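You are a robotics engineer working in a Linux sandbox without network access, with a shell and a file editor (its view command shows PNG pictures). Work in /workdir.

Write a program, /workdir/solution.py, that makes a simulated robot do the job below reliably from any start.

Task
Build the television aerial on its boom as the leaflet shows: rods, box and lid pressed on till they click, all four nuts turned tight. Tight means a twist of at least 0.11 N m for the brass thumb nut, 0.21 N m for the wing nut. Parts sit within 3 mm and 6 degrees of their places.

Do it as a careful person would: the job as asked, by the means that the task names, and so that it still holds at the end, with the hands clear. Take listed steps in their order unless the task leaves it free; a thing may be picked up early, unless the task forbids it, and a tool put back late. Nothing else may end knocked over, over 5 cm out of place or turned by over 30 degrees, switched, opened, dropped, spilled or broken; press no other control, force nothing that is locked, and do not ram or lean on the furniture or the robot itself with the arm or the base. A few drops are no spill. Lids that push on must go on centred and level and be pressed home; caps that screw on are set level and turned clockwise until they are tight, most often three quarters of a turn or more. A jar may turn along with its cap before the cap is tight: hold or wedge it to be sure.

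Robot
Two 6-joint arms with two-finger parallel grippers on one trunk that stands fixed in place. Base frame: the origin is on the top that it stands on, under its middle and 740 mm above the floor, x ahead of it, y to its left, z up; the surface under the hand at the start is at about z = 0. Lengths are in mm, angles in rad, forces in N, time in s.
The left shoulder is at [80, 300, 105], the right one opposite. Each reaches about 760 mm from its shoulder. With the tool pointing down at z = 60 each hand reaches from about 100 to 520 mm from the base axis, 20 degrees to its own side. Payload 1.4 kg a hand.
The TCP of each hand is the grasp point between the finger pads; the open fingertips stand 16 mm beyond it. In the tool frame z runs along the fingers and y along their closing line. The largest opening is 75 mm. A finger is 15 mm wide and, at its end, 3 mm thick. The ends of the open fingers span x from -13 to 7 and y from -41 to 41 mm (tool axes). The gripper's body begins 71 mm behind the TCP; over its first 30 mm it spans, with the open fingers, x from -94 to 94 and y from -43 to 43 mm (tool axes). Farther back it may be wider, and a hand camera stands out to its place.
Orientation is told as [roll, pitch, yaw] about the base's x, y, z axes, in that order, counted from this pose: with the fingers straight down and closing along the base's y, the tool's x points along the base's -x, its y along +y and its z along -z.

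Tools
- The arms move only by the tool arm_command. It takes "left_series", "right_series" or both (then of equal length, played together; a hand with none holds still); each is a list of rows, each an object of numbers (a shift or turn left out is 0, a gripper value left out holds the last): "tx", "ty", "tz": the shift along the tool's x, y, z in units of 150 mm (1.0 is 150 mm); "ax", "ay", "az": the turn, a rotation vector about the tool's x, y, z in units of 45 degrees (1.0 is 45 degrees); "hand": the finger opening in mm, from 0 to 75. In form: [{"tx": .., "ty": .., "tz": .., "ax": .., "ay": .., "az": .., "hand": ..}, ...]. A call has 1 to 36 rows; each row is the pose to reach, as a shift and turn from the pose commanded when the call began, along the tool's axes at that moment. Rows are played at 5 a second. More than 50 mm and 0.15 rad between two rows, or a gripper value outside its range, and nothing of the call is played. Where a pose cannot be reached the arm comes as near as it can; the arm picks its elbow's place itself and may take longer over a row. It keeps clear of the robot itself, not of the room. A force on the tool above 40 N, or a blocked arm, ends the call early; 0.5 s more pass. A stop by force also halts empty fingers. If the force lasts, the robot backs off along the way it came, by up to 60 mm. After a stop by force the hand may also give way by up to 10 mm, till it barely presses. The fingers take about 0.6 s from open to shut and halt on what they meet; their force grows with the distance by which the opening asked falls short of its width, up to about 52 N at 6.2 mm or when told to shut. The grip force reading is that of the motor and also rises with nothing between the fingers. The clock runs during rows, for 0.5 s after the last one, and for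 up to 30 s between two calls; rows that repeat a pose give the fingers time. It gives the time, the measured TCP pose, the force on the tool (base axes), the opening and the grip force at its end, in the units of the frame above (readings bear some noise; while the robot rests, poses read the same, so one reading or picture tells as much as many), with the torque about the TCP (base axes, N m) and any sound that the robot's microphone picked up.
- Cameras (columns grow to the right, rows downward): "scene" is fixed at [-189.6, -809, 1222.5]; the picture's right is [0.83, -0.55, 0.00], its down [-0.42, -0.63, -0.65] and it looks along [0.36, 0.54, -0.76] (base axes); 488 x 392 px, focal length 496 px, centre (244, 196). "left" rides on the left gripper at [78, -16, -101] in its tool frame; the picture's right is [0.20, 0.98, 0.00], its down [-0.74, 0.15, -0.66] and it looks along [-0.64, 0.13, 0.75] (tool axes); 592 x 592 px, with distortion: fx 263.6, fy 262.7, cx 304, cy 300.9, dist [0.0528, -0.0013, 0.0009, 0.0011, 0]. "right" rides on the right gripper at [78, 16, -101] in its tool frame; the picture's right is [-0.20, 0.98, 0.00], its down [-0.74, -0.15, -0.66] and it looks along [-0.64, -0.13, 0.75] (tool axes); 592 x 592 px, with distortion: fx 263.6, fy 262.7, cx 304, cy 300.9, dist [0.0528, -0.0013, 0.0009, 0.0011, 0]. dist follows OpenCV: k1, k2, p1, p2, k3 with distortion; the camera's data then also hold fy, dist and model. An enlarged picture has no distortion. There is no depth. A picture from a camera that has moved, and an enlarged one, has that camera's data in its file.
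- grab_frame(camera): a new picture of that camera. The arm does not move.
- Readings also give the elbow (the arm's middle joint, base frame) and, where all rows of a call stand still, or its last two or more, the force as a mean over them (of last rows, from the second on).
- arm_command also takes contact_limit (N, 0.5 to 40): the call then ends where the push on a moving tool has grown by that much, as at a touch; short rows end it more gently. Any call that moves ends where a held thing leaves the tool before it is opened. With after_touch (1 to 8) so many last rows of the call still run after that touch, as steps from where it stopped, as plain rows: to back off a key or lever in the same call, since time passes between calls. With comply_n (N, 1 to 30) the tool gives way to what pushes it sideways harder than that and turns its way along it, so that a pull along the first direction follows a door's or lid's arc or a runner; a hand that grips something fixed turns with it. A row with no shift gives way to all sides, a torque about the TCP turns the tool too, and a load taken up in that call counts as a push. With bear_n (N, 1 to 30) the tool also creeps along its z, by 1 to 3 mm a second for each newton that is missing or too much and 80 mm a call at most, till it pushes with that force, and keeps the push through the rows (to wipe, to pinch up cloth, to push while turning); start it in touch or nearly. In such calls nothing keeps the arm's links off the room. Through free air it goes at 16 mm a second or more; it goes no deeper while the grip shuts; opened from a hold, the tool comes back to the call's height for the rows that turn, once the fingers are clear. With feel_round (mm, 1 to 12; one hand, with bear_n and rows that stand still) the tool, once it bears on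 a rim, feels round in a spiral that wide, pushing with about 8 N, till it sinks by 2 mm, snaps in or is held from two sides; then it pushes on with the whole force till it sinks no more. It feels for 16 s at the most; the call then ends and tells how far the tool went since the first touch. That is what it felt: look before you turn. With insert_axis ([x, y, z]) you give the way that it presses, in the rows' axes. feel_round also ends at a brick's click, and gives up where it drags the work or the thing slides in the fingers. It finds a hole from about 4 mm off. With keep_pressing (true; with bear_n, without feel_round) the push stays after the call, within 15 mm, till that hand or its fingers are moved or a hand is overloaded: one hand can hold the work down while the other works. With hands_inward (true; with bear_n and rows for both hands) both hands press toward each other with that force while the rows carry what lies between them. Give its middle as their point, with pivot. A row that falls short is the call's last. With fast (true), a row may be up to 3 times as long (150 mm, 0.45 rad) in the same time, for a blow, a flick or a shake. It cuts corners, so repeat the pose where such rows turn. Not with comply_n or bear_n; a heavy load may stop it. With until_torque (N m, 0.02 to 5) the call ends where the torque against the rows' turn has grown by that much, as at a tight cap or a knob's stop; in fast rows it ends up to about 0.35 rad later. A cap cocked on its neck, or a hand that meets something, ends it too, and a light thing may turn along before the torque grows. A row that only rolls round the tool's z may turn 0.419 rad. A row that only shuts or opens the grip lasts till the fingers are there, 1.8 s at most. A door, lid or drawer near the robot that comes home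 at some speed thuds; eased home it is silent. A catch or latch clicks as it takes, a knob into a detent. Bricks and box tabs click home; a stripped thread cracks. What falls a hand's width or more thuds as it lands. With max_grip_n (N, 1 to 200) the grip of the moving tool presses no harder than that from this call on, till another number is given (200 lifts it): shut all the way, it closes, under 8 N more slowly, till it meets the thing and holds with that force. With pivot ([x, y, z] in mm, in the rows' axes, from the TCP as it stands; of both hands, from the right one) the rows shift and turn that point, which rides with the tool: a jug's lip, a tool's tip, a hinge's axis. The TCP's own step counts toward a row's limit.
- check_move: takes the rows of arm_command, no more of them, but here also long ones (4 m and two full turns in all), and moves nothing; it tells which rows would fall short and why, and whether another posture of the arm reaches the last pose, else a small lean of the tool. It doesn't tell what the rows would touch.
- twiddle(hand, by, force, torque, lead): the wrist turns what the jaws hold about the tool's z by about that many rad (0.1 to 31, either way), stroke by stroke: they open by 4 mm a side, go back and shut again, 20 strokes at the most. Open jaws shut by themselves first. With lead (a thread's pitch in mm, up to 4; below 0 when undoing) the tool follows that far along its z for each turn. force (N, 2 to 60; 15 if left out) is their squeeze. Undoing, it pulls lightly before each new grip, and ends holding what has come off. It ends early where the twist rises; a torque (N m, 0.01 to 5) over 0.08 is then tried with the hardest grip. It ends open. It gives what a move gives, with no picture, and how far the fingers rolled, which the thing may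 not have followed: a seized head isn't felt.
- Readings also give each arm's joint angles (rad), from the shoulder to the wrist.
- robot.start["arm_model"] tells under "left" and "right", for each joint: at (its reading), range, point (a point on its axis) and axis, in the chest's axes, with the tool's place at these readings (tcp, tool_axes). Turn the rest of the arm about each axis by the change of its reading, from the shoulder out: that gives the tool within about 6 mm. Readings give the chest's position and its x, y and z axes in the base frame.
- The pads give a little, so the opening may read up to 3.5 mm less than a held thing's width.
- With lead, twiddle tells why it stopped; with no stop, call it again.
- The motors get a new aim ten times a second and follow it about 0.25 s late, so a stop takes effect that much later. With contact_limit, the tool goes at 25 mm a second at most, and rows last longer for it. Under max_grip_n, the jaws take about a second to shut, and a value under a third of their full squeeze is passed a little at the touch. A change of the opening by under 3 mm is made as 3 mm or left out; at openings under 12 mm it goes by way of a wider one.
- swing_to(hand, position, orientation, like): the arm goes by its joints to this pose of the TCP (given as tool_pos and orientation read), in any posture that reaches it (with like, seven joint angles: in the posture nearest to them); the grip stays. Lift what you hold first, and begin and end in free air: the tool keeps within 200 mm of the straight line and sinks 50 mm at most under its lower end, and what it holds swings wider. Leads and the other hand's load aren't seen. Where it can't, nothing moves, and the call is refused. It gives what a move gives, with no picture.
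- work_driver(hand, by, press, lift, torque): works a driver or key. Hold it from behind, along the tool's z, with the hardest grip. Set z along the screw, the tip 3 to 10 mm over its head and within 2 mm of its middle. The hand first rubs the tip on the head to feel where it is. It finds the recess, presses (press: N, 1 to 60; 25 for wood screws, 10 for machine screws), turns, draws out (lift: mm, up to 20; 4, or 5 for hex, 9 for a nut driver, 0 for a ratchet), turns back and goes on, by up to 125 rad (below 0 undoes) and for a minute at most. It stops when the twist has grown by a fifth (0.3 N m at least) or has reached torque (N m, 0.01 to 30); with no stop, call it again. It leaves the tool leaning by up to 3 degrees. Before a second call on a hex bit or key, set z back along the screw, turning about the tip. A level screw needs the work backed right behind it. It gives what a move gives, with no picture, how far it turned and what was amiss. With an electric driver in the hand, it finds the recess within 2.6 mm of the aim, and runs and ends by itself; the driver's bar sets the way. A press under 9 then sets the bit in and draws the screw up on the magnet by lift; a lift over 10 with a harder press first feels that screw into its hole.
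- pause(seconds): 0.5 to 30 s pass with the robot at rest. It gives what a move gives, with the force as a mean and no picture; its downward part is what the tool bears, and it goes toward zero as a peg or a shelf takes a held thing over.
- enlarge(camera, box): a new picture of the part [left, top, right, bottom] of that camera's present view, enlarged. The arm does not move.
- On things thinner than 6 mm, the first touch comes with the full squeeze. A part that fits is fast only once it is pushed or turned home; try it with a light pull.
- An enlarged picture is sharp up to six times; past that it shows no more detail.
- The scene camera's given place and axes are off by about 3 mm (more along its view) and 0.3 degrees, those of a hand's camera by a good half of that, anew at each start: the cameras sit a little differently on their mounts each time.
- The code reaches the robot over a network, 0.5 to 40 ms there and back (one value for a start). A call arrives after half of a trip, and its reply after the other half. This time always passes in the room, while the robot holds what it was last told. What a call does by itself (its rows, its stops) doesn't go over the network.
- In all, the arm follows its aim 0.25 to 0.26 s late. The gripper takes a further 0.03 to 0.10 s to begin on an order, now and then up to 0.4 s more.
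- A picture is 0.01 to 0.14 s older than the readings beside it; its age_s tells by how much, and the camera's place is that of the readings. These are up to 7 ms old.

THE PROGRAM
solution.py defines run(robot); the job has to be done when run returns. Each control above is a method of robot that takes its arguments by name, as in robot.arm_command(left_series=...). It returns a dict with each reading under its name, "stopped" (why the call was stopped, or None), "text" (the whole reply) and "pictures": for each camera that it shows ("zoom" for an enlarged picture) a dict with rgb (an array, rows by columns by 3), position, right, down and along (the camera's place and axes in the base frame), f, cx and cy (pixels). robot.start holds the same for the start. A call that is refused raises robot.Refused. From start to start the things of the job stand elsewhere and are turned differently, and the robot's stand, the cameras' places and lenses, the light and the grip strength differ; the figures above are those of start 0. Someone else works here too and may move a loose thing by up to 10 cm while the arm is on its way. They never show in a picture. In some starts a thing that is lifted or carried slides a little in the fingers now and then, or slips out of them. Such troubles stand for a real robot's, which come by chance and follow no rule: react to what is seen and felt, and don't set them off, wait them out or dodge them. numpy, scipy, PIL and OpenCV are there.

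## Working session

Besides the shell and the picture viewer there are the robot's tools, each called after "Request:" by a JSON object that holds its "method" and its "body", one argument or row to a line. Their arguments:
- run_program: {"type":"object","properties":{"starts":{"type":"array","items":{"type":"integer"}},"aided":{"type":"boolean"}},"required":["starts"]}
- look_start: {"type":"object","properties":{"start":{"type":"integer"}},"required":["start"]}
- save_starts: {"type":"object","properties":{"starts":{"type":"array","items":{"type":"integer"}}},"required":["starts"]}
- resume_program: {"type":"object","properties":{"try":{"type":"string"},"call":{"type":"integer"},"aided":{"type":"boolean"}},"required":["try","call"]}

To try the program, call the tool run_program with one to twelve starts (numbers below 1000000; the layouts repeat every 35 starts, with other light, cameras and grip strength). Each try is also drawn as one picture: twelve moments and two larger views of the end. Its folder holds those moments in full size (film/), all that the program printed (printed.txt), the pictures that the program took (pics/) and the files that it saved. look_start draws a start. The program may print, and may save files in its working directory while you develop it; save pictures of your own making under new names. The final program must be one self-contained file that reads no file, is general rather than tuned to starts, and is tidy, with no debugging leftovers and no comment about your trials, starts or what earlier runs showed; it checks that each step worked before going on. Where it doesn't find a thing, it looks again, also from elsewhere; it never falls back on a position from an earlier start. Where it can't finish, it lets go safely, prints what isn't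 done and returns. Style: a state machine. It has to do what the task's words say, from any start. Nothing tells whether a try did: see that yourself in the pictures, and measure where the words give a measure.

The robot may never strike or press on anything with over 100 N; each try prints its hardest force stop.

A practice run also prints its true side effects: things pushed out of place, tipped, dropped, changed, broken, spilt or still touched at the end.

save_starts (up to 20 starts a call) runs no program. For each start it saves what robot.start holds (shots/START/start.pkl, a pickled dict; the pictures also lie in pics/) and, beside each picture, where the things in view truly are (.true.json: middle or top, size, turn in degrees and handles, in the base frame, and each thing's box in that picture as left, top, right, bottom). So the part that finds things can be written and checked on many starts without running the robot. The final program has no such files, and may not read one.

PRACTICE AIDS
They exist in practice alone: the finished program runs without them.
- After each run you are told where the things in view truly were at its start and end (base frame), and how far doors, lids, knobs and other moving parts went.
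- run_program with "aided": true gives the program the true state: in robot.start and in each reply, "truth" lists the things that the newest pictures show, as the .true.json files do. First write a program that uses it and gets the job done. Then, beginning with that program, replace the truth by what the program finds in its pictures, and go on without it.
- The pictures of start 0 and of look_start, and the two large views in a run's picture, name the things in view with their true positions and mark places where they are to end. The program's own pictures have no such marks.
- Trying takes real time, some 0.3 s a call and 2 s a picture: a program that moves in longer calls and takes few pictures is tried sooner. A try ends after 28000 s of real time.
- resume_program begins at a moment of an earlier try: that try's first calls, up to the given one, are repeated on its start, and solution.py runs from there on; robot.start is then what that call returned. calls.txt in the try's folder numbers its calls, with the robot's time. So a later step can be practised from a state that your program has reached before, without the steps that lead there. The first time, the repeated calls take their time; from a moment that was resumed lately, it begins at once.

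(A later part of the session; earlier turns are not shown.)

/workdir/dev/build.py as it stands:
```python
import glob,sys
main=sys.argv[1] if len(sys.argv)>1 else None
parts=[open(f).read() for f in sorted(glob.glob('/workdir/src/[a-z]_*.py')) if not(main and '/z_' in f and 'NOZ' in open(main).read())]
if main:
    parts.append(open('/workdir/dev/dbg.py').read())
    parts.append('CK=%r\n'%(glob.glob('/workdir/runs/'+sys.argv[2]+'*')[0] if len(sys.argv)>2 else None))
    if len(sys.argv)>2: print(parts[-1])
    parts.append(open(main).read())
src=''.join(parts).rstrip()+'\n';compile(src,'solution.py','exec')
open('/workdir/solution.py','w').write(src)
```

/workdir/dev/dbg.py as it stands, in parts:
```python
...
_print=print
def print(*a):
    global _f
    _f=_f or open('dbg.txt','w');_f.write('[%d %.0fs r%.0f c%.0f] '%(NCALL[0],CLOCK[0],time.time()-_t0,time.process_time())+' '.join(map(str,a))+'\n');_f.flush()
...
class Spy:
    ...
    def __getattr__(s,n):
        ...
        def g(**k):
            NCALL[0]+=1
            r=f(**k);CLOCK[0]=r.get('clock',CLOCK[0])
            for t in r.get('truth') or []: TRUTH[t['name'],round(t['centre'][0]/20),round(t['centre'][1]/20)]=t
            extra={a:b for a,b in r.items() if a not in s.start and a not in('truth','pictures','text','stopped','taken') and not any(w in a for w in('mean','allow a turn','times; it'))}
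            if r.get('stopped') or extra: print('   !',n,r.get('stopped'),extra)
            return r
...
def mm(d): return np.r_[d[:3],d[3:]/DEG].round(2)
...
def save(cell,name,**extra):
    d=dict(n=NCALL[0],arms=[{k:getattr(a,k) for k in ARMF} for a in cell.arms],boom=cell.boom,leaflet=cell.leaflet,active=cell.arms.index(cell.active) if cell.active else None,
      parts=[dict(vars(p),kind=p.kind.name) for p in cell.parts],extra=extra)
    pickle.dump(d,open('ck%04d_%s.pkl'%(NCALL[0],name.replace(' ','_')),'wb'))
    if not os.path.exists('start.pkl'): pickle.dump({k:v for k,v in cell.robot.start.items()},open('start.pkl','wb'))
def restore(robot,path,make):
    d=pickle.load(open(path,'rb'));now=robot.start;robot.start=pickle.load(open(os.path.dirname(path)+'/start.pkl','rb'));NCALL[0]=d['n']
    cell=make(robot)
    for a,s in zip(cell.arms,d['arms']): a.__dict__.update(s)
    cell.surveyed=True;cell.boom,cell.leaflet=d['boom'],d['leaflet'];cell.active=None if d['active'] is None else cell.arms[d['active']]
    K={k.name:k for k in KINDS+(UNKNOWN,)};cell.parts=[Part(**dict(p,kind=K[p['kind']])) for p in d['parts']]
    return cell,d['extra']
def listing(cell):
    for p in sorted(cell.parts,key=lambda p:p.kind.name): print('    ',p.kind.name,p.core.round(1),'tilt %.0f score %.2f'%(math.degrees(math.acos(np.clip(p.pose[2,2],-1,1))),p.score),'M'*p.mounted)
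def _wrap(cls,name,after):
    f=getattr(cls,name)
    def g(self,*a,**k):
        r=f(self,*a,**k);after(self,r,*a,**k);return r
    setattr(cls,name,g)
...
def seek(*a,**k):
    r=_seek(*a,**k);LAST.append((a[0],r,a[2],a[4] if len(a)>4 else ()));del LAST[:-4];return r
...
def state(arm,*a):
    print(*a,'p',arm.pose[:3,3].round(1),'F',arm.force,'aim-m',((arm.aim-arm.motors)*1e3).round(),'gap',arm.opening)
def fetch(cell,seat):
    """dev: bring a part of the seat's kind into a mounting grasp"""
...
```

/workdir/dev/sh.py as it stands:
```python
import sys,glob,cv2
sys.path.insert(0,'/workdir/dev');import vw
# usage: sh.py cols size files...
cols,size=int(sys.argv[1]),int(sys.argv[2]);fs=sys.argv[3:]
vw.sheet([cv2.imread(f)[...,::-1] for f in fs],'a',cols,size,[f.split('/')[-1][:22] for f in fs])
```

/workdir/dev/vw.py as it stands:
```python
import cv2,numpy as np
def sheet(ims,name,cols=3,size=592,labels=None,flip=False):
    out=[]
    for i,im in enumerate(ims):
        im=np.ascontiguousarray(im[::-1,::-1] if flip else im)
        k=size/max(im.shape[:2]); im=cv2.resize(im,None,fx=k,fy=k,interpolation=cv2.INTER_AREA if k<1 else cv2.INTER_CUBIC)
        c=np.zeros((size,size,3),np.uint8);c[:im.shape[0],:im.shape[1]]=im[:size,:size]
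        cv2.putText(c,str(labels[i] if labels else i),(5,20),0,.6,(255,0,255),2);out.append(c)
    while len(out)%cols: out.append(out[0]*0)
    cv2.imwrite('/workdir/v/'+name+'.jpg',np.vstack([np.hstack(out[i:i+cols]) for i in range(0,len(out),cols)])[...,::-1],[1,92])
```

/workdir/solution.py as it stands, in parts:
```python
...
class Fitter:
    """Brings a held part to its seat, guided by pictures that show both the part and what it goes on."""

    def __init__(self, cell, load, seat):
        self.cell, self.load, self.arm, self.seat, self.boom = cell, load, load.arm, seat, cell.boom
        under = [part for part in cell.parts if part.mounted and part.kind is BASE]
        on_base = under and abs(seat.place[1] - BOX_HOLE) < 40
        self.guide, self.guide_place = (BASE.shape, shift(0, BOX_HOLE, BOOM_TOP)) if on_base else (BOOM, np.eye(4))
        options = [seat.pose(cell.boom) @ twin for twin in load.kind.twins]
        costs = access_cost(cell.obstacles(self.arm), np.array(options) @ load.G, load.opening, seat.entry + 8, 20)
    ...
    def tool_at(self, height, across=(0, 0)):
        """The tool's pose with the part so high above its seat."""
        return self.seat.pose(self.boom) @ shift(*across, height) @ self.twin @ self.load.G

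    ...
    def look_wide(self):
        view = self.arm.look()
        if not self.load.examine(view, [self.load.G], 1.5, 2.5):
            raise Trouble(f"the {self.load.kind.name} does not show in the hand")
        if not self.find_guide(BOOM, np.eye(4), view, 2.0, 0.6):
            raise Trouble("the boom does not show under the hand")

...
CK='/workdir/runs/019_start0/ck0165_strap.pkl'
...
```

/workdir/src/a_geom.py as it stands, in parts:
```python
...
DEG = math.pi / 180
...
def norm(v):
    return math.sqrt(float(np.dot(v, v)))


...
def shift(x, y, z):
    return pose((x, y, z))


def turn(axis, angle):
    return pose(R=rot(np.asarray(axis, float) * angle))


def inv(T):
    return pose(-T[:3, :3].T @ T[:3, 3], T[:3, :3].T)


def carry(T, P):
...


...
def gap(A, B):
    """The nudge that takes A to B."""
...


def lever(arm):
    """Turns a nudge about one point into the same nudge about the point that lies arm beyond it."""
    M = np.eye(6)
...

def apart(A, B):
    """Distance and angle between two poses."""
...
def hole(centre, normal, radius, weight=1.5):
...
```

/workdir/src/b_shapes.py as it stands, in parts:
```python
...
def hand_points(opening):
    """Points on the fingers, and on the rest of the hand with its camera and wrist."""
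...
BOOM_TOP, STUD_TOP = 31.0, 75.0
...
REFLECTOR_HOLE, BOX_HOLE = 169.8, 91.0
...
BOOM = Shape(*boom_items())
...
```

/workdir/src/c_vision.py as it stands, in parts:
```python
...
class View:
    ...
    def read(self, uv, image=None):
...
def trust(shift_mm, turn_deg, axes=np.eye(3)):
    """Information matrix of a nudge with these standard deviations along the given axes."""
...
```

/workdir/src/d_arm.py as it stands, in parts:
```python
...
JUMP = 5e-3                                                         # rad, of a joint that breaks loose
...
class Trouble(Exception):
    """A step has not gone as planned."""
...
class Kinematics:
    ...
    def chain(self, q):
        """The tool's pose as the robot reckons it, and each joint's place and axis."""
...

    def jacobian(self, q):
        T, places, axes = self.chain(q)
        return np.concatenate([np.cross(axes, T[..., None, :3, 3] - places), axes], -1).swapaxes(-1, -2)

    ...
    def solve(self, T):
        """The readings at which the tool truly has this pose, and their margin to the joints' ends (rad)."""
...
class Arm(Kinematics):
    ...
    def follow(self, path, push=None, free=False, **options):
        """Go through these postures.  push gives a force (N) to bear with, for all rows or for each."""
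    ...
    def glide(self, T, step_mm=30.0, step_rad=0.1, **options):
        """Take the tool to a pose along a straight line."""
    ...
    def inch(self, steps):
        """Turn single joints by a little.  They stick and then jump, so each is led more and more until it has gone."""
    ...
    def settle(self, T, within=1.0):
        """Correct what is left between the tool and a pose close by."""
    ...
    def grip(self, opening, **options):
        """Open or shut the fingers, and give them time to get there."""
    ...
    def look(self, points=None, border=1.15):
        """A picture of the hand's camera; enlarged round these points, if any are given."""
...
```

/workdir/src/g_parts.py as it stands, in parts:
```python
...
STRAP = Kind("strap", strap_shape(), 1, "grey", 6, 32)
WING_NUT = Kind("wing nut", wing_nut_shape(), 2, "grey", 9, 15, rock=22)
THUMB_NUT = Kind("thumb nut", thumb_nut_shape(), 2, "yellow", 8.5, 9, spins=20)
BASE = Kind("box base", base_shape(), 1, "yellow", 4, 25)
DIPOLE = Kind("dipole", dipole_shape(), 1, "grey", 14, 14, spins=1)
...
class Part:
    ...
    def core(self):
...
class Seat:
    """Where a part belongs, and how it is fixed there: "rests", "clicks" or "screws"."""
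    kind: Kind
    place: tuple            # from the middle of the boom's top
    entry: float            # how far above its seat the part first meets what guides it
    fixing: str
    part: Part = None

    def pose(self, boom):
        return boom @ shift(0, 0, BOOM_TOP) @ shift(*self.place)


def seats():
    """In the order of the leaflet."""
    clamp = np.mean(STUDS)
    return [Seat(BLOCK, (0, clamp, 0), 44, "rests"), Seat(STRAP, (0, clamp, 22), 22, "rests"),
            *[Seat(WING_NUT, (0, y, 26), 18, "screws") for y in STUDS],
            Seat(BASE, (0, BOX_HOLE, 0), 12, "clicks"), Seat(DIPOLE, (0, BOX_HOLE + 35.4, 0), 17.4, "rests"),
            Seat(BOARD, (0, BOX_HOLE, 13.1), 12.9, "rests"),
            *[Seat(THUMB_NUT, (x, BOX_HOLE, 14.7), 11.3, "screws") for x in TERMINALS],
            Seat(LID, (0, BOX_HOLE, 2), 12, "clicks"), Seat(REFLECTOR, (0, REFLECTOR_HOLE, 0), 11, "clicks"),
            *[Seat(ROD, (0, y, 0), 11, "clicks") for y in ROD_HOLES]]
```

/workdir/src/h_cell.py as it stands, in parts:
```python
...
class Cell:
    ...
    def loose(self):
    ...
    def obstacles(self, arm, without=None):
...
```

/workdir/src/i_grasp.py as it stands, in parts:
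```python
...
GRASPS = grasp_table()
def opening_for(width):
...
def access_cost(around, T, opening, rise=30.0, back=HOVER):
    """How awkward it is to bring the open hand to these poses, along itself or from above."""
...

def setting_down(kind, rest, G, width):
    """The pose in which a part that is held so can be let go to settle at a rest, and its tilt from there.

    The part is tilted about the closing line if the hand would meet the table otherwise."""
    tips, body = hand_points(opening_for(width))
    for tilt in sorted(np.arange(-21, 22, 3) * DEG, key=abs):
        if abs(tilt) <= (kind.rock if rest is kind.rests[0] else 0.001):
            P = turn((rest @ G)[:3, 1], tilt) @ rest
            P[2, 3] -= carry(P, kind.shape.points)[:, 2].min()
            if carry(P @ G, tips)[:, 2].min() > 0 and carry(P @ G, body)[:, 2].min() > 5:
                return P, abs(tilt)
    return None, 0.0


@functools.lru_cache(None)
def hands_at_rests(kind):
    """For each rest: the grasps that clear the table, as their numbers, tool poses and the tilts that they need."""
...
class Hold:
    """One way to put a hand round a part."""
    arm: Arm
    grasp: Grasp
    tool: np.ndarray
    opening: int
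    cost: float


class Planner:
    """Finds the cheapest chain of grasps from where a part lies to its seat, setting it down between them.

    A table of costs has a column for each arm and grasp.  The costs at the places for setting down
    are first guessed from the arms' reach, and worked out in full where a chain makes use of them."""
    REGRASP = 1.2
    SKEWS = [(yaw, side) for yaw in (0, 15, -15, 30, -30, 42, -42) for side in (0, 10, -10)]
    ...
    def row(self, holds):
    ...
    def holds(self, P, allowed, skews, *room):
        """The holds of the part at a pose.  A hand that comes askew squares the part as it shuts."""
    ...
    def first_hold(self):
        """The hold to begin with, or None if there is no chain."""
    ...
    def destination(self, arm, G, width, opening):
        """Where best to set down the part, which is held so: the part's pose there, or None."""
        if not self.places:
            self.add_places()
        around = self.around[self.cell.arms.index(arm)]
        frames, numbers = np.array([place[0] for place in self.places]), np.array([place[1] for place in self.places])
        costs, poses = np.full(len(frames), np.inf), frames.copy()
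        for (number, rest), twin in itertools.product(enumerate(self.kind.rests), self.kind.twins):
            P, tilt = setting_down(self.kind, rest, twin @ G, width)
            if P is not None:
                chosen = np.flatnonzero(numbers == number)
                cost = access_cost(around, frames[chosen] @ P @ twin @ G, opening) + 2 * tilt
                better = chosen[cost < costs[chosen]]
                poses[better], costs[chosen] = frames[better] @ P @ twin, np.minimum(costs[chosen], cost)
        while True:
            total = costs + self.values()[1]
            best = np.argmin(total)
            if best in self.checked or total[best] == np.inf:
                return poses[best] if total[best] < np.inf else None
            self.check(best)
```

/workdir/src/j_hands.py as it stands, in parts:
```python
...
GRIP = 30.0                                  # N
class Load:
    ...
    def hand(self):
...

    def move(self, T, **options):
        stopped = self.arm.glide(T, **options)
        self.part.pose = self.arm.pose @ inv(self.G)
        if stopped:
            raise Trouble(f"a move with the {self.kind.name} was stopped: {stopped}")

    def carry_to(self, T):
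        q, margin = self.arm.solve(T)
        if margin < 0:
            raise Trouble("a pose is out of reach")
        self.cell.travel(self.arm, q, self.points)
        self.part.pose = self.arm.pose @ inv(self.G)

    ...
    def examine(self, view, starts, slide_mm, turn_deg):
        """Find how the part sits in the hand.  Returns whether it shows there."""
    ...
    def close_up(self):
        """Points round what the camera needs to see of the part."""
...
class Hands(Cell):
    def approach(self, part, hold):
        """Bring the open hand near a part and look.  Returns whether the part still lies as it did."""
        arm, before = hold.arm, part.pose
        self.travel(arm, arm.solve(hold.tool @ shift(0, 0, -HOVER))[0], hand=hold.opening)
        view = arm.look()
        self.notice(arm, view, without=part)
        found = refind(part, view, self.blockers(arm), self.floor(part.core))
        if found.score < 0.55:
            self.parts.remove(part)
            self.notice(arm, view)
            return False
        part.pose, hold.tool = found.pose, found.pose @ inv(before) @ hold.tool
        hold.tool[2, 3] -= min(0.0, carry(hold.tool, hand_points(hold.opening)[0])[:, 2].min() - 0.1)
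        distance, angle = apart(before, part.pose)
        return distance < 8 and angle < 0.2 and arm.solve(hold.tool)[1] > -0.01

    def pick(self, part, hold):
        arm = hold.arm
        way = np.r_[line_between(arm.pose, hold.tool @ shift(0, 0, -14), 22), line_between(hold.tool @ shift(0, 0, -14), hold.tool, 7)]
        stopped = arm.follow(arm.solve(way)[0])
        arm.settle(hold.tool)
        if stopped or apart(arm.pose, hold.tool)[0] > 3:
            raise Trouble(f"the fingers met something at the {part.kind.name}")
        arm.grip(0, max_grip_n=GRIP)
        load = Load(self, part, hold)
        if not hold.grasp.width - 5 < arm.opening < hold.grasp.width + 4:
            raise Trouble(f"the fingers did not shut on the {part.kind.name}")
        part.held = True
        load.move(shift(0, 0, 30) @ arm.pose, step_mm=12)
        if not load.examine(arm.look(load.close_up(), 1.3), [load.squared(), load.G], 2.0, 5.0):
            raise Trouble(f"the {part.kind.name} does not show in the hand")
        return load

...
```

```bash
cd /workdir && cut -c1-200 runs/021_start0/dbg.txt | head -90
```

```text
[169 340s r6 c1] above [0.03, 0.01, 0.03] p [251.5 450.   23.1] F [ 0.2 -1.1 -1.5] aim-m [-4. -7. -0.  9. -0. -3.] gap 0.0
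[171 342s r7 c1] down0 [0.05, -0.06, 0.01] p [250.  448.9  17.8] F [-1.4 -0.2 -0.9] aim-m [-4.  2. -6.  6. -4. -3.] gap 0.0
[173 343s r9 c1] down1 [0.07, 0.02, -0.01] p [249.6 449.6  17.6] F [ 0.4 -1.   1.6] aim-m [ 3.  4.  0. -0.  4.  6.] gap 0.0
[175 344s r10 c1] down2 [0.04, -0.06, 0.06] p [249.6 449.6  17.6] F [ 0.3 -0.4  2.7] aim-m [ 4.  8.  4. -9.  5.  5.] gap 0.0
[177 345s r11 c1] down3 [0.05, 0.04, 0.0] p [249.6 449.6  17.6] F [-0.7  0.4  5.8] aim-m [  4.  12.   9. -18.   5.   4.] gap 0.0
[179 347s r13 c1] down4 [0.11, 0.05, 0.0] p [249.6 449.5  17.4] F [-0.7 -1.4  5.8] aim-m [  3.  15.  14. -27.   4.   2.] gap 0.0
[181 349s r14 c1] down5 [0.08, 0.15, 0.03] p [250.  450.   17.6] F [0.7 2.1 9.7] aim-m [  3.  22.  17. -33.   3.   0.] gap 0.0
[183 350s r15 c1] push3 [0.06, 0.08, 0.01] p [249.8 450.2  17.5] F [1.05 0.43 3.54] aim-m [ 1.  9.  8. -6. 12.  1.] gap 0.0
[185 351s r17 c1] push6 [0.05, 0.03, -0.01] p [249.5 450.4  17.4] F [ 0.1  -0.39  5.97] aim-m [  1.  16.  16. -12.  24.   1.] gap 0.0
[187 352s r18 c1] push10 [0.08, 0.06, 0.0] p [249.3 450.2  17.2] F [-0.16 -0.77  9.77] aim-m [ -1.  25.  26. -22.  44.   2.] gap 0.0
[189 353s r19 c1] push15 [0.09, 0.03, 0.01] p [249.1 450.4  17.1] F [ 0.64 -0.47 13.51] aim-m [  1.  38.  39. -32.  67.   3.] gap 0.0
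[191 354s r20 c1] push20 [0.15, 0.1, 0.04] p [248.7 449.9  16.9] F [ 0.82 -0.17 19.14] aim-m [  1.  50.  51. -44.  92.   3.] gap 0.0
[193 356s r21 c1] push25 [0.17, 0.0, 0.04] p [248.1 449.3  15.7] F [-0.1  -0.53 24.61] aim-m [ -2.  56.  65. -56. 117.   2.] gap 0.0
[195 357s r23 c1] push30 [0.22, 0.01, 0.03] p [246.1 447.2  13.5] F [ 1.03 -0.79 27.39] aim-m [ -1.  66.  70. -64. 141.   3.] gap 0.0
[197 358s r24 c1] push36 [0.28, 0.01, 0.09] p [245.9 447.1  13. ] F [ 0.32 -0.94 33.15] aim-m [ -1.  80.  85. -78. 170.   4.] gap 0.0
```

```bash
cd /workdir && python - <<'E'
s=open('src/g_parts.py').read()
s=s.replace('''    fixing: str
    part: Part = None
''','''    fixing: str
    key: tuple = (0, 0, 0)  # the point of the part that has to be aligned
    part: Part = None
''')
s=s.replace('''Seat(DIPOLE, (0, BOX_HOLE + 35.4, 0), 17.4, "rests"),''','''Seat(DIPOLE, (0, BOX_HOLE + 35.4, 0), 17.4, "rests", (0, -35.4, 8.6)),''')
open('src/g_parts.py','w').write(s)
E
cat > src/k_mount.py <<'E'
STROKE = 1.85                                # rad: how far to either side the wrist rolls when it turns a nut


class Fitter:
    """Brings a held part to its seat, guided by pictures that show both the part and what it goes on."""
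    TRIES = [(0, 0), (0, 0), (0.9, 0), (-0.9, 0), (0, 0.8), (0, -0.8), (1.8, 0), (-1.8, 0),
             (1, 1), (-1, -1), (1, -1), (-1, 1), (2.7, 0), (-2.7, 0)]       # mm, along the tool's x and y

    def __init__(self, cell, load, seat):
        self.cell, self.load, self.arm, self.seat, self.boom = cell, load, load.arm, seat, cell.boom
        under = [part for part in cell.parts if part.mounted and part.kind is BASE]
        on_base = under and abs(seat.place[1] - BOX_HOLE) < 40
        self.guide, self.guide_place = (BASE.shape, shift(0, BOX_HOLE, BOOM_TOP)) if on_base else (BOOM, np.eye(4))
        twins = load.kind.twins
        if seat.fixing == "screws":
            twins = [turn(Z, yaw * DEG) for yaw in range(0, 360, 5)]
        tools = np.array([seat.pose(cell.boom) @ twin @ load.G for twin in twins])
        costs = access_cost(cell.obstacles(self.arm), tools, load.opening, seat.entry + 8, 20)
        if seat.fixing == "screws":
            costs += 5 * np.abs(self.arm.roll(self.arm.solve(tools)[0]) + STROKE)
        self.cost, self.twin = costs.min(), twins[np.argmin(costs)]

    def tool_at(self, height, yaw=0.0):
        """The tool's pose with the part so high above its seat."""
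        return self.seat.pose(self.boom) @ shift(0, 0, height) @ turn(Z, yaw) @ self.twin @ self.load.G

    def offset(self):
        """The nudge of the part's key point from its place, along the boom's axes."""
        key = shift(*self.seat.key)
        return gap(key, inv(self.seat.pose(self.boom)) @ self.arm.pose @ inv(self.load.G) @ inv(self.twin) @ key)

    @property
    def height(self):
        return self.offset()[2]

    def slopes(self):
        """How the offset changes with each joint."""
        key = carry(self.load.part.pose @ inv(self.twin), self.seat.key)
        return np.kron(np.eye(2), self.boom[:3, :3].T) @ lever(key - self.arm.pose[:3, 3]) @ self.arm.jacobian(self.arm.q)

    def blockers(self, without):
        move = self.boom @ inv(self.cell.boom)
        things = [(part.kind.shape, move @ part.pose) for part in self.cell.parts if part.mounted]
        things += [(self.load.kind.shape, self.load.part.pose), (BOOM, self.boom), self.load.hand()]
        return [thing for thing in things if thing[0] is not without]

    def find_guide(self, shape, place, view, shift_mm, turn_deg):
        expected = self.boom @ place
        about = lever(expected[:3, 3] - self.seat.pose(self.boom)[:3, 3])
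        found = seek(shape, expected, view, about @ np.linalg.inv(trust(shift_mm, turn_deg)) @ about.T, self.blockers(shape))
        if found.score > 0.45:
            self.boom = found.pose @ inv(place)
        return found.score > 0.45

    def look_wide(self):
        view = self.arm.look()
        if not self.load.examine(view, [self.load.G], 1.5, 2.5):
            raise Trouble(f"the {self.load.kind.name} does not show in the hand")
        if not self.find_guide(BOOM, np.eye(4), view, 2.0, 0.6):
            raise Trouble("the boom does not show under the hand")

    def look_close(self):
        seat = carry(self.seat.pose(self.boom), np.clip(self.load.kind.skin, (-42, -42, -15), (42, 42, 0)))
        view = self.arm.look(np.r_[self.load.close_up(), seat], 1.1)
        self.load.examine(view, [self.load.G], 0.6, 1.0)
        self.find_guide(self.guide, self.guide_place, view, (1.0, 1.0, 0.6), 0.15)

    def steer(self, across, height):
        """Move the key point by the fewest joints: the wrist's for the side, the shoulder's for the height."""
        off, J = self.offset(), self.slopes()
        miss = np.r_[np.subtract(across, off[:2]), height - off[2], -off[5]]
        miss[2:] *= np.abs(miss[2:]) > (1.2, 0.015 if self.seat.fixing != "screws" else np.inf)
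        joints = [3, 4] + [1] * bool(miss[2]) + [5] * bool(miss[3])
        rows = [0, 1] + [2] * bool(miss[2]) + [5] * bool(miss[3])
        steps = np.zeros(6)
        steps[joints] = np.linalg.solve(J[np.ix_(rows, joints)], miss[np.minimum(rows, 3)])
        stopped = self.arm.inch(steps)
        self.load.moved(stopped)
        return np.abs(steps).max() > JUMP / 2

    def dip(self, height):
        """Lower or raise the part by the shoulder alone, which keeps it on its line."""
        goal = self.arm.q + np.eye(6)[1] * (height - self.height) / self.slopes()[2, 1]
        self.load.moved(self.arm.follow(np.linspace(self.arm.q, goal, 3)[1:]))

    def enter(self):
        """Get the part onto its studs or into its hole."""
        entry = self.seat.entry
        self.load.carry_to(self.tool_at(entry + 14))
        self.look_wide()
        self.load.move(self.tool_at(entry + 3), step_mm=4, step_rad=0.03)
        for bias in self.TRIES:
            across = (self.boom[:3, :3].T @ self.arm.pose[:3, :2] @ bias)[:2]
            for _ in range(5):
                self.look_close()
                if norm(self.offset()[:2] - across) < 0.45 or not self.steer(across, entry + 2.5):
                    break
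            self.dip(entry - 5)
            self.look_close()
            if self.height < entry - 2.2:
                return
            self.dip(entry + 3)
        raise Trouble(f"the {self.load.kind.name} does not go on")
E
python - <<'E'
s=open('/workdir/src/j_hands.py').read()
old=s[s.index("    def move(self, T, **options):"):s.index("    def carry_to(self, T):")]
new='''    def moved(self, stopped):
        self.part.pose = self.arm.pose @ inv(self.G)
        if stopped:
            raise Trouble(f"a move with the {self.kind.name} was stopped: {stopped}")

    def move(self, T, **options):
        self.moved(self.arm.glide(T, **options))

'''
s=s.replace(old,new)
open('/workdir/src/j_hands.py','w').write(s)
s=open('/workdir/src/d_arm.py').read()
s=s.replace('''    def jacobian(self, q):''','''    def roll(self, q):
        """How far the hand is turned clockwise about its z."""
        return q[..., 5] * self.signs[5]

    def jacobian(self, q):''')
open('/workdir/src/d_arm.py','w').write(s)
s=open('/workdir/dev/dbg.py').read()
s=s.replace("for t in r.get('truth') or []: TRUTH[t['name'],round(t['centre'][0]/20),round(t['centre'][1]/20)]=t","TRUTH['now']=r.get('truth') or TRUTH.get('now')")
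s+='''def true(cell,part):
    c=part.core-[cell.boom[0,3]-330,0,0];ts=[t for t in TRUTH.get('now') or [] if t['name'].split()[-1]==part.kind.name.split()[-1] or part.kind.name in t['name']]
    return {k:v for k,v in min(ts,key=lambda t:norm(np.subtract(t['centre'],c))).items() if k not in('name','box','size')} if ts else None
def _dip(self,r,h): state(self.arm,'  dip',h,'->',mm(self.offset()))
_wrap(Fitter,'dip',_dip)
def _steer(self,r,a,h): print('  steer',r,np.round(a,1),'->',mm(self.offset()))
_wrap(Fitter,'steer',_steer)
'''
open('/workdir/dev/dbg.py','w').write(s)
E
cat > dev/m6.py <<'E'
# NOZ
def run(robot):
    robot=Spy(robot);cell,_=restore(robot,CK,Hands);S=seats();seat=S[2]
    ft=fetch(cell,seat);arm=ft.arm;load=ft.load;save(cell,'held')
    ft.TRIES=ft.TRIES[:1]
    try: ft.enter()
    except Trouble as e: print(e);ft.dip(seat.entry-3)
    print(true(cell,load.part),'roll',arm.roll(arm.q))
    for k in range(6):
        h=ft.height;off=ft.offset();yaw=off[5]
        path=arm.solve(np.array([ft.tool_at(h,yaw-a) for a in np.linspace(0,.6,6)[1:]]))[0]
        load.moved(arm.follow(path,push=-3*Z));ft.twin=turn(Z,yaw-.6)@ft.twin
        ft.look_close();state(arm,'turned',mm(ft.offset()),arm.reply['left_torque'],true(cell,load.part))
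    ft.dip(ft.height+5);ft.look_close();state(arm,'pulled',mm(ft.offset()),true(cell,load.part))
E
python dev/build.py dev/m6.py 019_start0/ck0165
```

```text
CK='/workdir/runs/019_start0/ck0165_strap.pkl'
```

Request:
{"method": "resume_program", "body": {
  "try": "019_start0",
  "call": 165,
  "aided": true
}}

```text
start 0: the program crashed; ended at 340 s after 6 calls; force stops 0; side effects: yagi wing0 is still touched; picture: runs/022_start0/film.png
truly, at the start (base frame, mm): folded dipole middle [476.0, 504.0, 11.0], turned -149.0 degrees; matching board middle [478.0, 52.0, 7.0], turned -87.0 degrees; mast clamp block middle [227.0, 440.0, 11.0], turned 176.0 degrees; mast clamp strap middle [687.0, 407.0, 8.0], turned 54.0 degrees; short aerial rod middle [195.0, -409.0, 8.0], turned 138.0 degrees; short aerial rod middle [196.0, -222.0, 8.0], turned -12.0 degrees; short aerial rod middle [444.0, -271.0, 8.0], turned 22.0 degrees; short aerial rod middle [582.0, -336.0, 8.0], turned 149.0 degrees; short aerial rod middle [331.0, -394.0, 8.0], turned 36.0 degrees; short aerial rod middle [587.0, -437.0, 8.0], turned -104.0 degrees; short aerial rod middle [184.0, 0.0, 8.0], turned -176.0 degrees; short aerial rod middle [416.0, -127.0, 8.0], turned -11.0 degrees; long reflector rod middle [160.0, 204.0, 8.0], turned -6.0 degrees; junction box base middle [457.0, 291.0, 19.0], turned -83.0 degrees; brass thumb nut middle [484.0, -77.0, 9.0], turned 167.0 degrees; junction box lid middle [494.0, 162.0, 18.0], turned 69.0 degrees
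truly, at the end (base frame, mm): folded dipole middle [476.0, 504.0, 11.0], turned -149.0 degrees; matching board middle [478.0, 52.0, 7.0], turned -87.0 degrees; mast clamp block middle [329.0, 257.0, 42.0], turned 90.0 degrees; mast clamp strap middle [329.0, 258.0, 61.0], turned -90.0 degrees; short aerial rod middle [195.0, -409.0, 8.0], turned 138.0 degrees; short aerial rod middle [444.0, -271.0, 8.0], turned 22.0 degrees; short aerial rod middle [582.0, -336.0, 8.0], turned 149.0 degrees; short aerial rod middle [331.0, -394.0, 8.0], turned 36.0 degrees; short aerial rod middle [587.0, -437.0, 8.0], turned -104.0 degrees; short aerial rod middle [184.0, 0.0, 8.0], turned -176.0 degrees; short aerial rod middle [416.0, -127.0, 8.0], turned -11.0 degrees; long reflector rod middle [160.0, 204.0, 8.0], turned -6.0 degrees; junction box base middle [457.0, 291.0, 19.0], turned -83.0 degrees; brass thumb nut middle [258.0, -124.0, 9.0], turned -39.0 degrees; brass thumb nut middle [484.0, -77.0, 9.0], turned 167.0 degrees; junction box lid middle [494.0, 162.0, 18.0], turned 69.0 degrees
Traceback (most recent call last):
  File "solution.py", line 2188, in run
    ft=fetch(cell,seat);arm=ft.arm;load=ft.load;save(cell,'held')
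  File "solution.py", line 2175, in fetch
    P=pl.destination(load.arm,load.G,load.grasp.width,load.opening);print('  dest',P[:3,3].round(),'tilt',round(math.degrees(math.acos(P[2,2]))))
                                                                                   ~^^^^^^
TypeError: 'NoneType' object is not subscriptable
```

```bash
cd /workdir && cut -c1-250 runs/022_start0/dbg.txt | head -90; ls runs/022_start0
```

```text
[165 0s r1 c2] PLAN wing nut [418. 166.   6.] left w 30 cost 0.00 tool z [ 0.2   0.19 -0.96] mounts False
[167 335s r4 c2]   refind wing nut 0.86 moved [ 2.31  0.49  0.1  -0.35 -0.04  0.06] vs rest [ 0.16  0.29 -0.3 ]
[171 340s r9 c2]   held wing nut True [0.9, 0.9] G-nominal [ 3.34  0.84 -0.1   2.47  0.33  3.04] change [ 3.    0.84 -0.03  2.46  0.12  3.05] gap 29.3
calls.txt
d0167_001_hover_wing_nut.jpg
d0171_002_held_wing_nut.jpg
dbg.txt
film
film.png
pics
printed.txt
solution.py
```

```bash
cd /workdir && export OMP_NUM_THREADS=1 OPENBLAS_NUM_THREADS=1 && cat >> dev/env.py <<'E'
def offline(ck):
    exec(open('/workdir/dev/dbg.py').read().split('def listing')[0].replace('def print','def _p'),globals())
    class R: start={};Refused=Exception
    return restore(R(),glob.glob('/workdir/runs/'+ck+'*')[0],Hands)[0]
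def tilt(T): return round(math.degrees(math.acos(np.clip(T[2,2],-1,1))))
E
cat > dev/t37.py <<'E'
exec(open('/workdir/dev/env.py').read())
cell=offline('019_start0/ck0165');S=seats()
print([tilt(r) for r in WING_NUT.rests])
for k,(r,c) in enumerate(zip(WING_NUT.rests,hands_at_rests(WING_NUT))):
    print('rest',k)
    for i,T,t in zip(*c):
        g=GRASPS[WING_NUT][i].pose
        if T[2,0]>=0 or 1: print('  ',i,'dir in nut',round(math.degrees(math.atan2(g[1,2],-g[2,2]))),'tool tilt',round(math.degrees(math.atan2(T[2,0],-T[2,2]))),'rock',round(t/DEG),'tipz',carry(T,hand_points(44)[0])[:,2].min().round(1),'body',carry(T,hand_points(44)[1])[:,2].min().round(1)) if i%1==0 and abs(T[2,0])>.55 else 0
part=min((p for p in cell.loose() if p.kind is WING_NUT),key=lambda p:p.core[0])
pl=Planner(cell,part,S[2]);h=pl.first_hold();holds=pl.holds(part.pose,np.ones(len(pl.grasps)),pl.SKEWS[:1]);c,col,places=pl.chain(pl.row(holds)+pl.own);print(c,col,[pl.places[p][1] for p in places])
E
python dev/t37.py | awk '!s[$0]++' | head -70; cd runs/022_start0;  python ../../dev/sh.py 2 592 d0*
```

```text
[0, 109, 180]
rest 0
   4 dir in nut 45 tool tilt 42 rock 3 tipz 11.6 body 9.2
   5 dir in nut 60 tool tilt 42 rock 18 tipz 12.3 body 9.9
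   21 dir in nut -60 tool tilt -51 rock 9 tipz 11.6 body 7.0
   22 dir in nut -45 tool tilt -45 rock 0 tipz 10.9 body 20.3
   33 dir in nut -71 tool tilt -50 rock 21 tipz 9.8 body 6.9
   34 dir in nut -62 tool tilt 41 rock 21 tipz 11.4 body 10.6
rest 1
   25 dir in nut -156 tool tilt -47 rock 0 tipz 0.3 body 5.1
   26 dir in nut -153 tool tilt -44 rock 0 tipz 0.3 body 12.0
   32 dir in nut -73 tool tilt 36 rock 0 tipz 0.3 body 10.4
   33 dir in nut -71 tool tilt 38 rock 0 tipz 0.3 body 6.3
   34 dir in nut -62 tool tilt -47 rock 0 tipz 0.3 body 5.1
   35 dir in nut -65 tool tilt -44 rock 0 tipz 0.3 body 12.0
   41 dir in nut -145 tool tilt 36 rock 0 tipz 0.3 body 10.4
   42 dir in nut -147 tool tilt 38 rock 0 tipz 0.3 body 6.3
rest 2
4.775679019409301 39 [1, 0]
```

View /workdir/v/a.jpg

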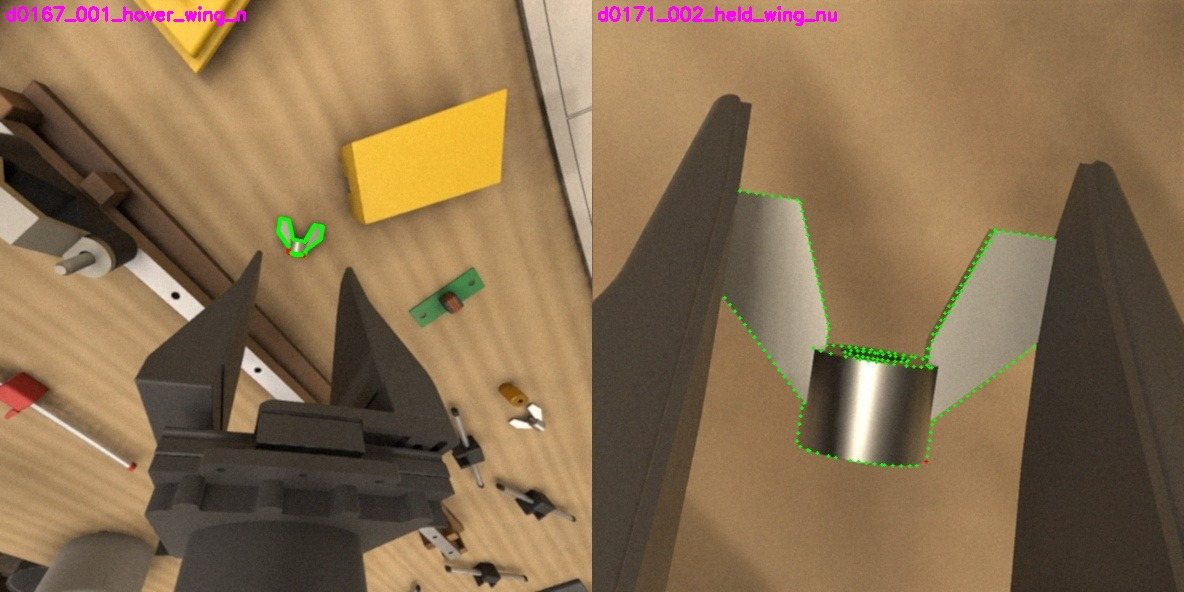

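```bash
cd /workdir && python - <<'E'
s=open('src/i_grasp.py').read()
old=s[s.index("def setting_down("):s.index("@functools.lru_cache(None)\ndef hands_at_rests")]
new='''def setting_down(kind, rest, G, width, lenient=False):
    """The pose in which a part that is held so can be let go to settle at a rest, and its tilt from there.

    The part is tilted about the closing line if the hand would meet the table otherwise; leniently, also raised a little."""
    tips, body = hand_points(opening_for(width))
    rock = (kind.rock if rest is kind.rests[0] else 0.001) + 3.1 * DEG * lenient
    for drop, tilt in itertools.product((0, 1.5, 3.5) if lenient else (0,), sorted(np.arange(-30, 31, 3) * DEG, key=abs)):
        if abs(tilt) <= rock:
            P = turn((rest @ G)[:3, 1], tilt) @ rest
            P[2, 3] += drop - carry(P, kind.shape.points)[:, 2].min()
            if carry(P @ G, tips)[:, 2].min() > 0 and carry(P @ G, body)[:, 2].min() > 5:
                return P, abs(tilt) + 0.1 * drop
    return None, 0.0


'''
s=s.replace(old,new)
s=s.replace("P, tilt = setting_down(self.kind, rest, twin @ G, width)","P, tilt = setting_down(self.kind, rest, twin @ G, width, True)")
open('src/i_grasp.py','w').write(s)
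s=open('src/g_parts.py').read()
s=s.replace('"grey", 9, 15, rock=22)','"grey", 9, 15, rock=25)')
open('src/g_parts.py','w').write(s)
s=open('src/j_hands.py').read()
old=s[s.index("        part.pose, hold.tool = found.pose, found.pose @ inv(before)"):s.index("        arm.grip(0, max_grip_n=GRIP)")]
new='''        hold.follow(part, found.pose)
        distance, angle = apart(before, part.pose)
        return distance < 8 and angle < 0.2 and arm.solve(hold.tool)[1] > -0.01

    def pick(self, part, hold):
        arm = hold.arm
        stopped = arm.glide(hold.tool @ shift(0, 0, -14), step_mm=20)
        near = carry(part.pose, part.kind.skin)
        view = arm.look(near[np.linalg.norm(near - hold.tool[:3, 3], axis=1) < 60], 1.35)
        about = lever(part.pose[:3, 3] - hold.tool[:3, 3])
        found = seek(part.kind.shape, part.pose, view, about @ np.linalg.inv(trust(2, (0.6, 0.6, 2))) @ about.T, self.blockers(arm))
        if found.score > 0.6:
            hold.follow(part, found.pose)
        stopped = stopped or arm.glide(hold.tool, step_mm=5)
        arm.settle(hold.tool)
        if stopped or apart(arm.pose, hold.tool)[0] > 4:
            raise Trouble(f"the fingers met something at the {part.kind.name}")
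'''
s=s.replace(old,new)
open('src/j_hands.py','w').write(s)
s=open('src/i_grasp.py').read()
s=s.replace('''    opening: int
    cost: float

''','''    opening: int
    cost: float

    def follow(self, part, P):
        """The part has been found at a new pose: move the hold with it, but not into the table."""
        part.pose, self.tool = P, P @ inv(part.pose) @ self.tool
        floor = np.clip(carry(P, part.kind.shape.points)[:, 2].min(), -4, 3)
        self.tool[2, 3] += max(0.0, floor + 0.3 - carry(self.tool, hand_points(self.opening)[0])[:, 2].min())

''')
open('src/i_grasp.py','w').write(s)
s=open('dev/dbg.py').read()
s+='''_hf=Hold.follow
def _hold_follow(self,part,P):
    print('  hold.follow',mm(gap(part.pose,P)),'floor',carry(P,part.kind.shape.points)[:,2].min().round(1),'score',round(LAST[-1][1].score,2) if LAST else '');_hf(self,part,P)
Hold.follow=_hold_follow
def _settle(self,r,T,*a): print('  settled',mm(gap(T,self.pose)),'F',self.force)
_wrap(Arm,'settle',_settle)
'''
open('dev/dbg.py','w').write(s)
E
python dev/build.py dev/m6.py 019_start0/ck0165
```

```text
CK='/workdir/runs/019_start0/ck0165_strap.pkl'
```

Request:
{"method": "resume_program", "body": {
  "try": "019_start0",
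  "call": 165,
  "aided": true
}}

```text
start 0: the program ran to its end; ended at 437 s after 75 calls; force stops 0; side effects: yagi wing0 is still touched; picture: runs/023_start0/film.png
truly, at the start (base frame, mm): folded dipole middle [476.0, 504.0, 11.0], turned -149.0 degrees; matching board middle [478.0, 52.0, 7.0], turned -87.0 degrees; mast clamp block middle [227.0, 440.0, 11.0], turned 176.0 degrees; mast clamp strap middle [687.0, 407.0, 8.0], turned 54.0 degrees; short aerial rod middle [195.0, -409.0, 8.0], turned 138.0 degrees; short aerial rod middle [196.0, -222.0, 8.0], turned -12.0 degrees; short aerial rod middle [444.0, -271.0, 8.0], turned 22.0 degrees; short aerial rod middle [582.0, -336.0, 8.0], turned 149.0 degrees; short aerial rod middle [331.0, -394.0, 8.0], turned 36.0 degrees; short aerial rod middle [587.0, -437.0, 8.0], turned -104.0 degrees; short aerial rod middle [184.0, 0.0, 8.0], turned -176.0 degrees; short aerial rod middle [416.0, -127.0, 8.0], turned -11.0 degrees; long reflector rod middle [160.0, 204.0, 8.0], turned -6.0 degrees; junction box base middle [457.0, 291.0, 19.0], turned -83.0 degrees; brass thumb nut middle [484.0, -77.0, 9.0], turned 167.0 degrees; junction box lid middle [494.0, 162.0, 18.0], turned 69.0 degrees
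truly, at the end (base frame, mm): folded dipole middle [476.0, 504.0, 11.0], turned -149.0 degrees; matching board middle [478.0, 52.0, 7.0], turned -87.0 degrees; mast clamp block middle [329.0, 258.0, 44.0], turned 90.0 degrees; mast clamp strap middle [329.0, 258.0, 63.0], turned -90.0 degrees; short aerial rod middle [444.0, -271.0, 8.0], turned 22.0 degrees; short aerial rod middle [582.0, -336.0, 8.0], turned 149.0 degrees; short aerial rod middle [331.0, -394.0, 8.0], turned 36.0 degrees; short aerial rod middle [587.0, -437.0, 8.0], turned -104.0 degrees; short aerial rod middle [184.0, 0.0, 8.0], turned -176.0 degrees; short aerial rod middle [416.0, -127.0, 8.0], turned -11.0 degrees; long reflector rod middle [160.0, 204.0, 8.0], turned -6.0 degrees; junction box base middle [457.0, 291.0, 19.0], turned -83.0 degrees; brass thumb nut middle [258.0, -124.0, 9.0], turned -39.0 degrees; junction box lid middle [494.0, 162.0, 18.0], turned 69.0 degrees; wing nut middle [329.0, 283.0, 75.0], turned 1.0 degrees; wing nut middle [487.0, -127.0, 5.0], turned -158.0 degrees
```

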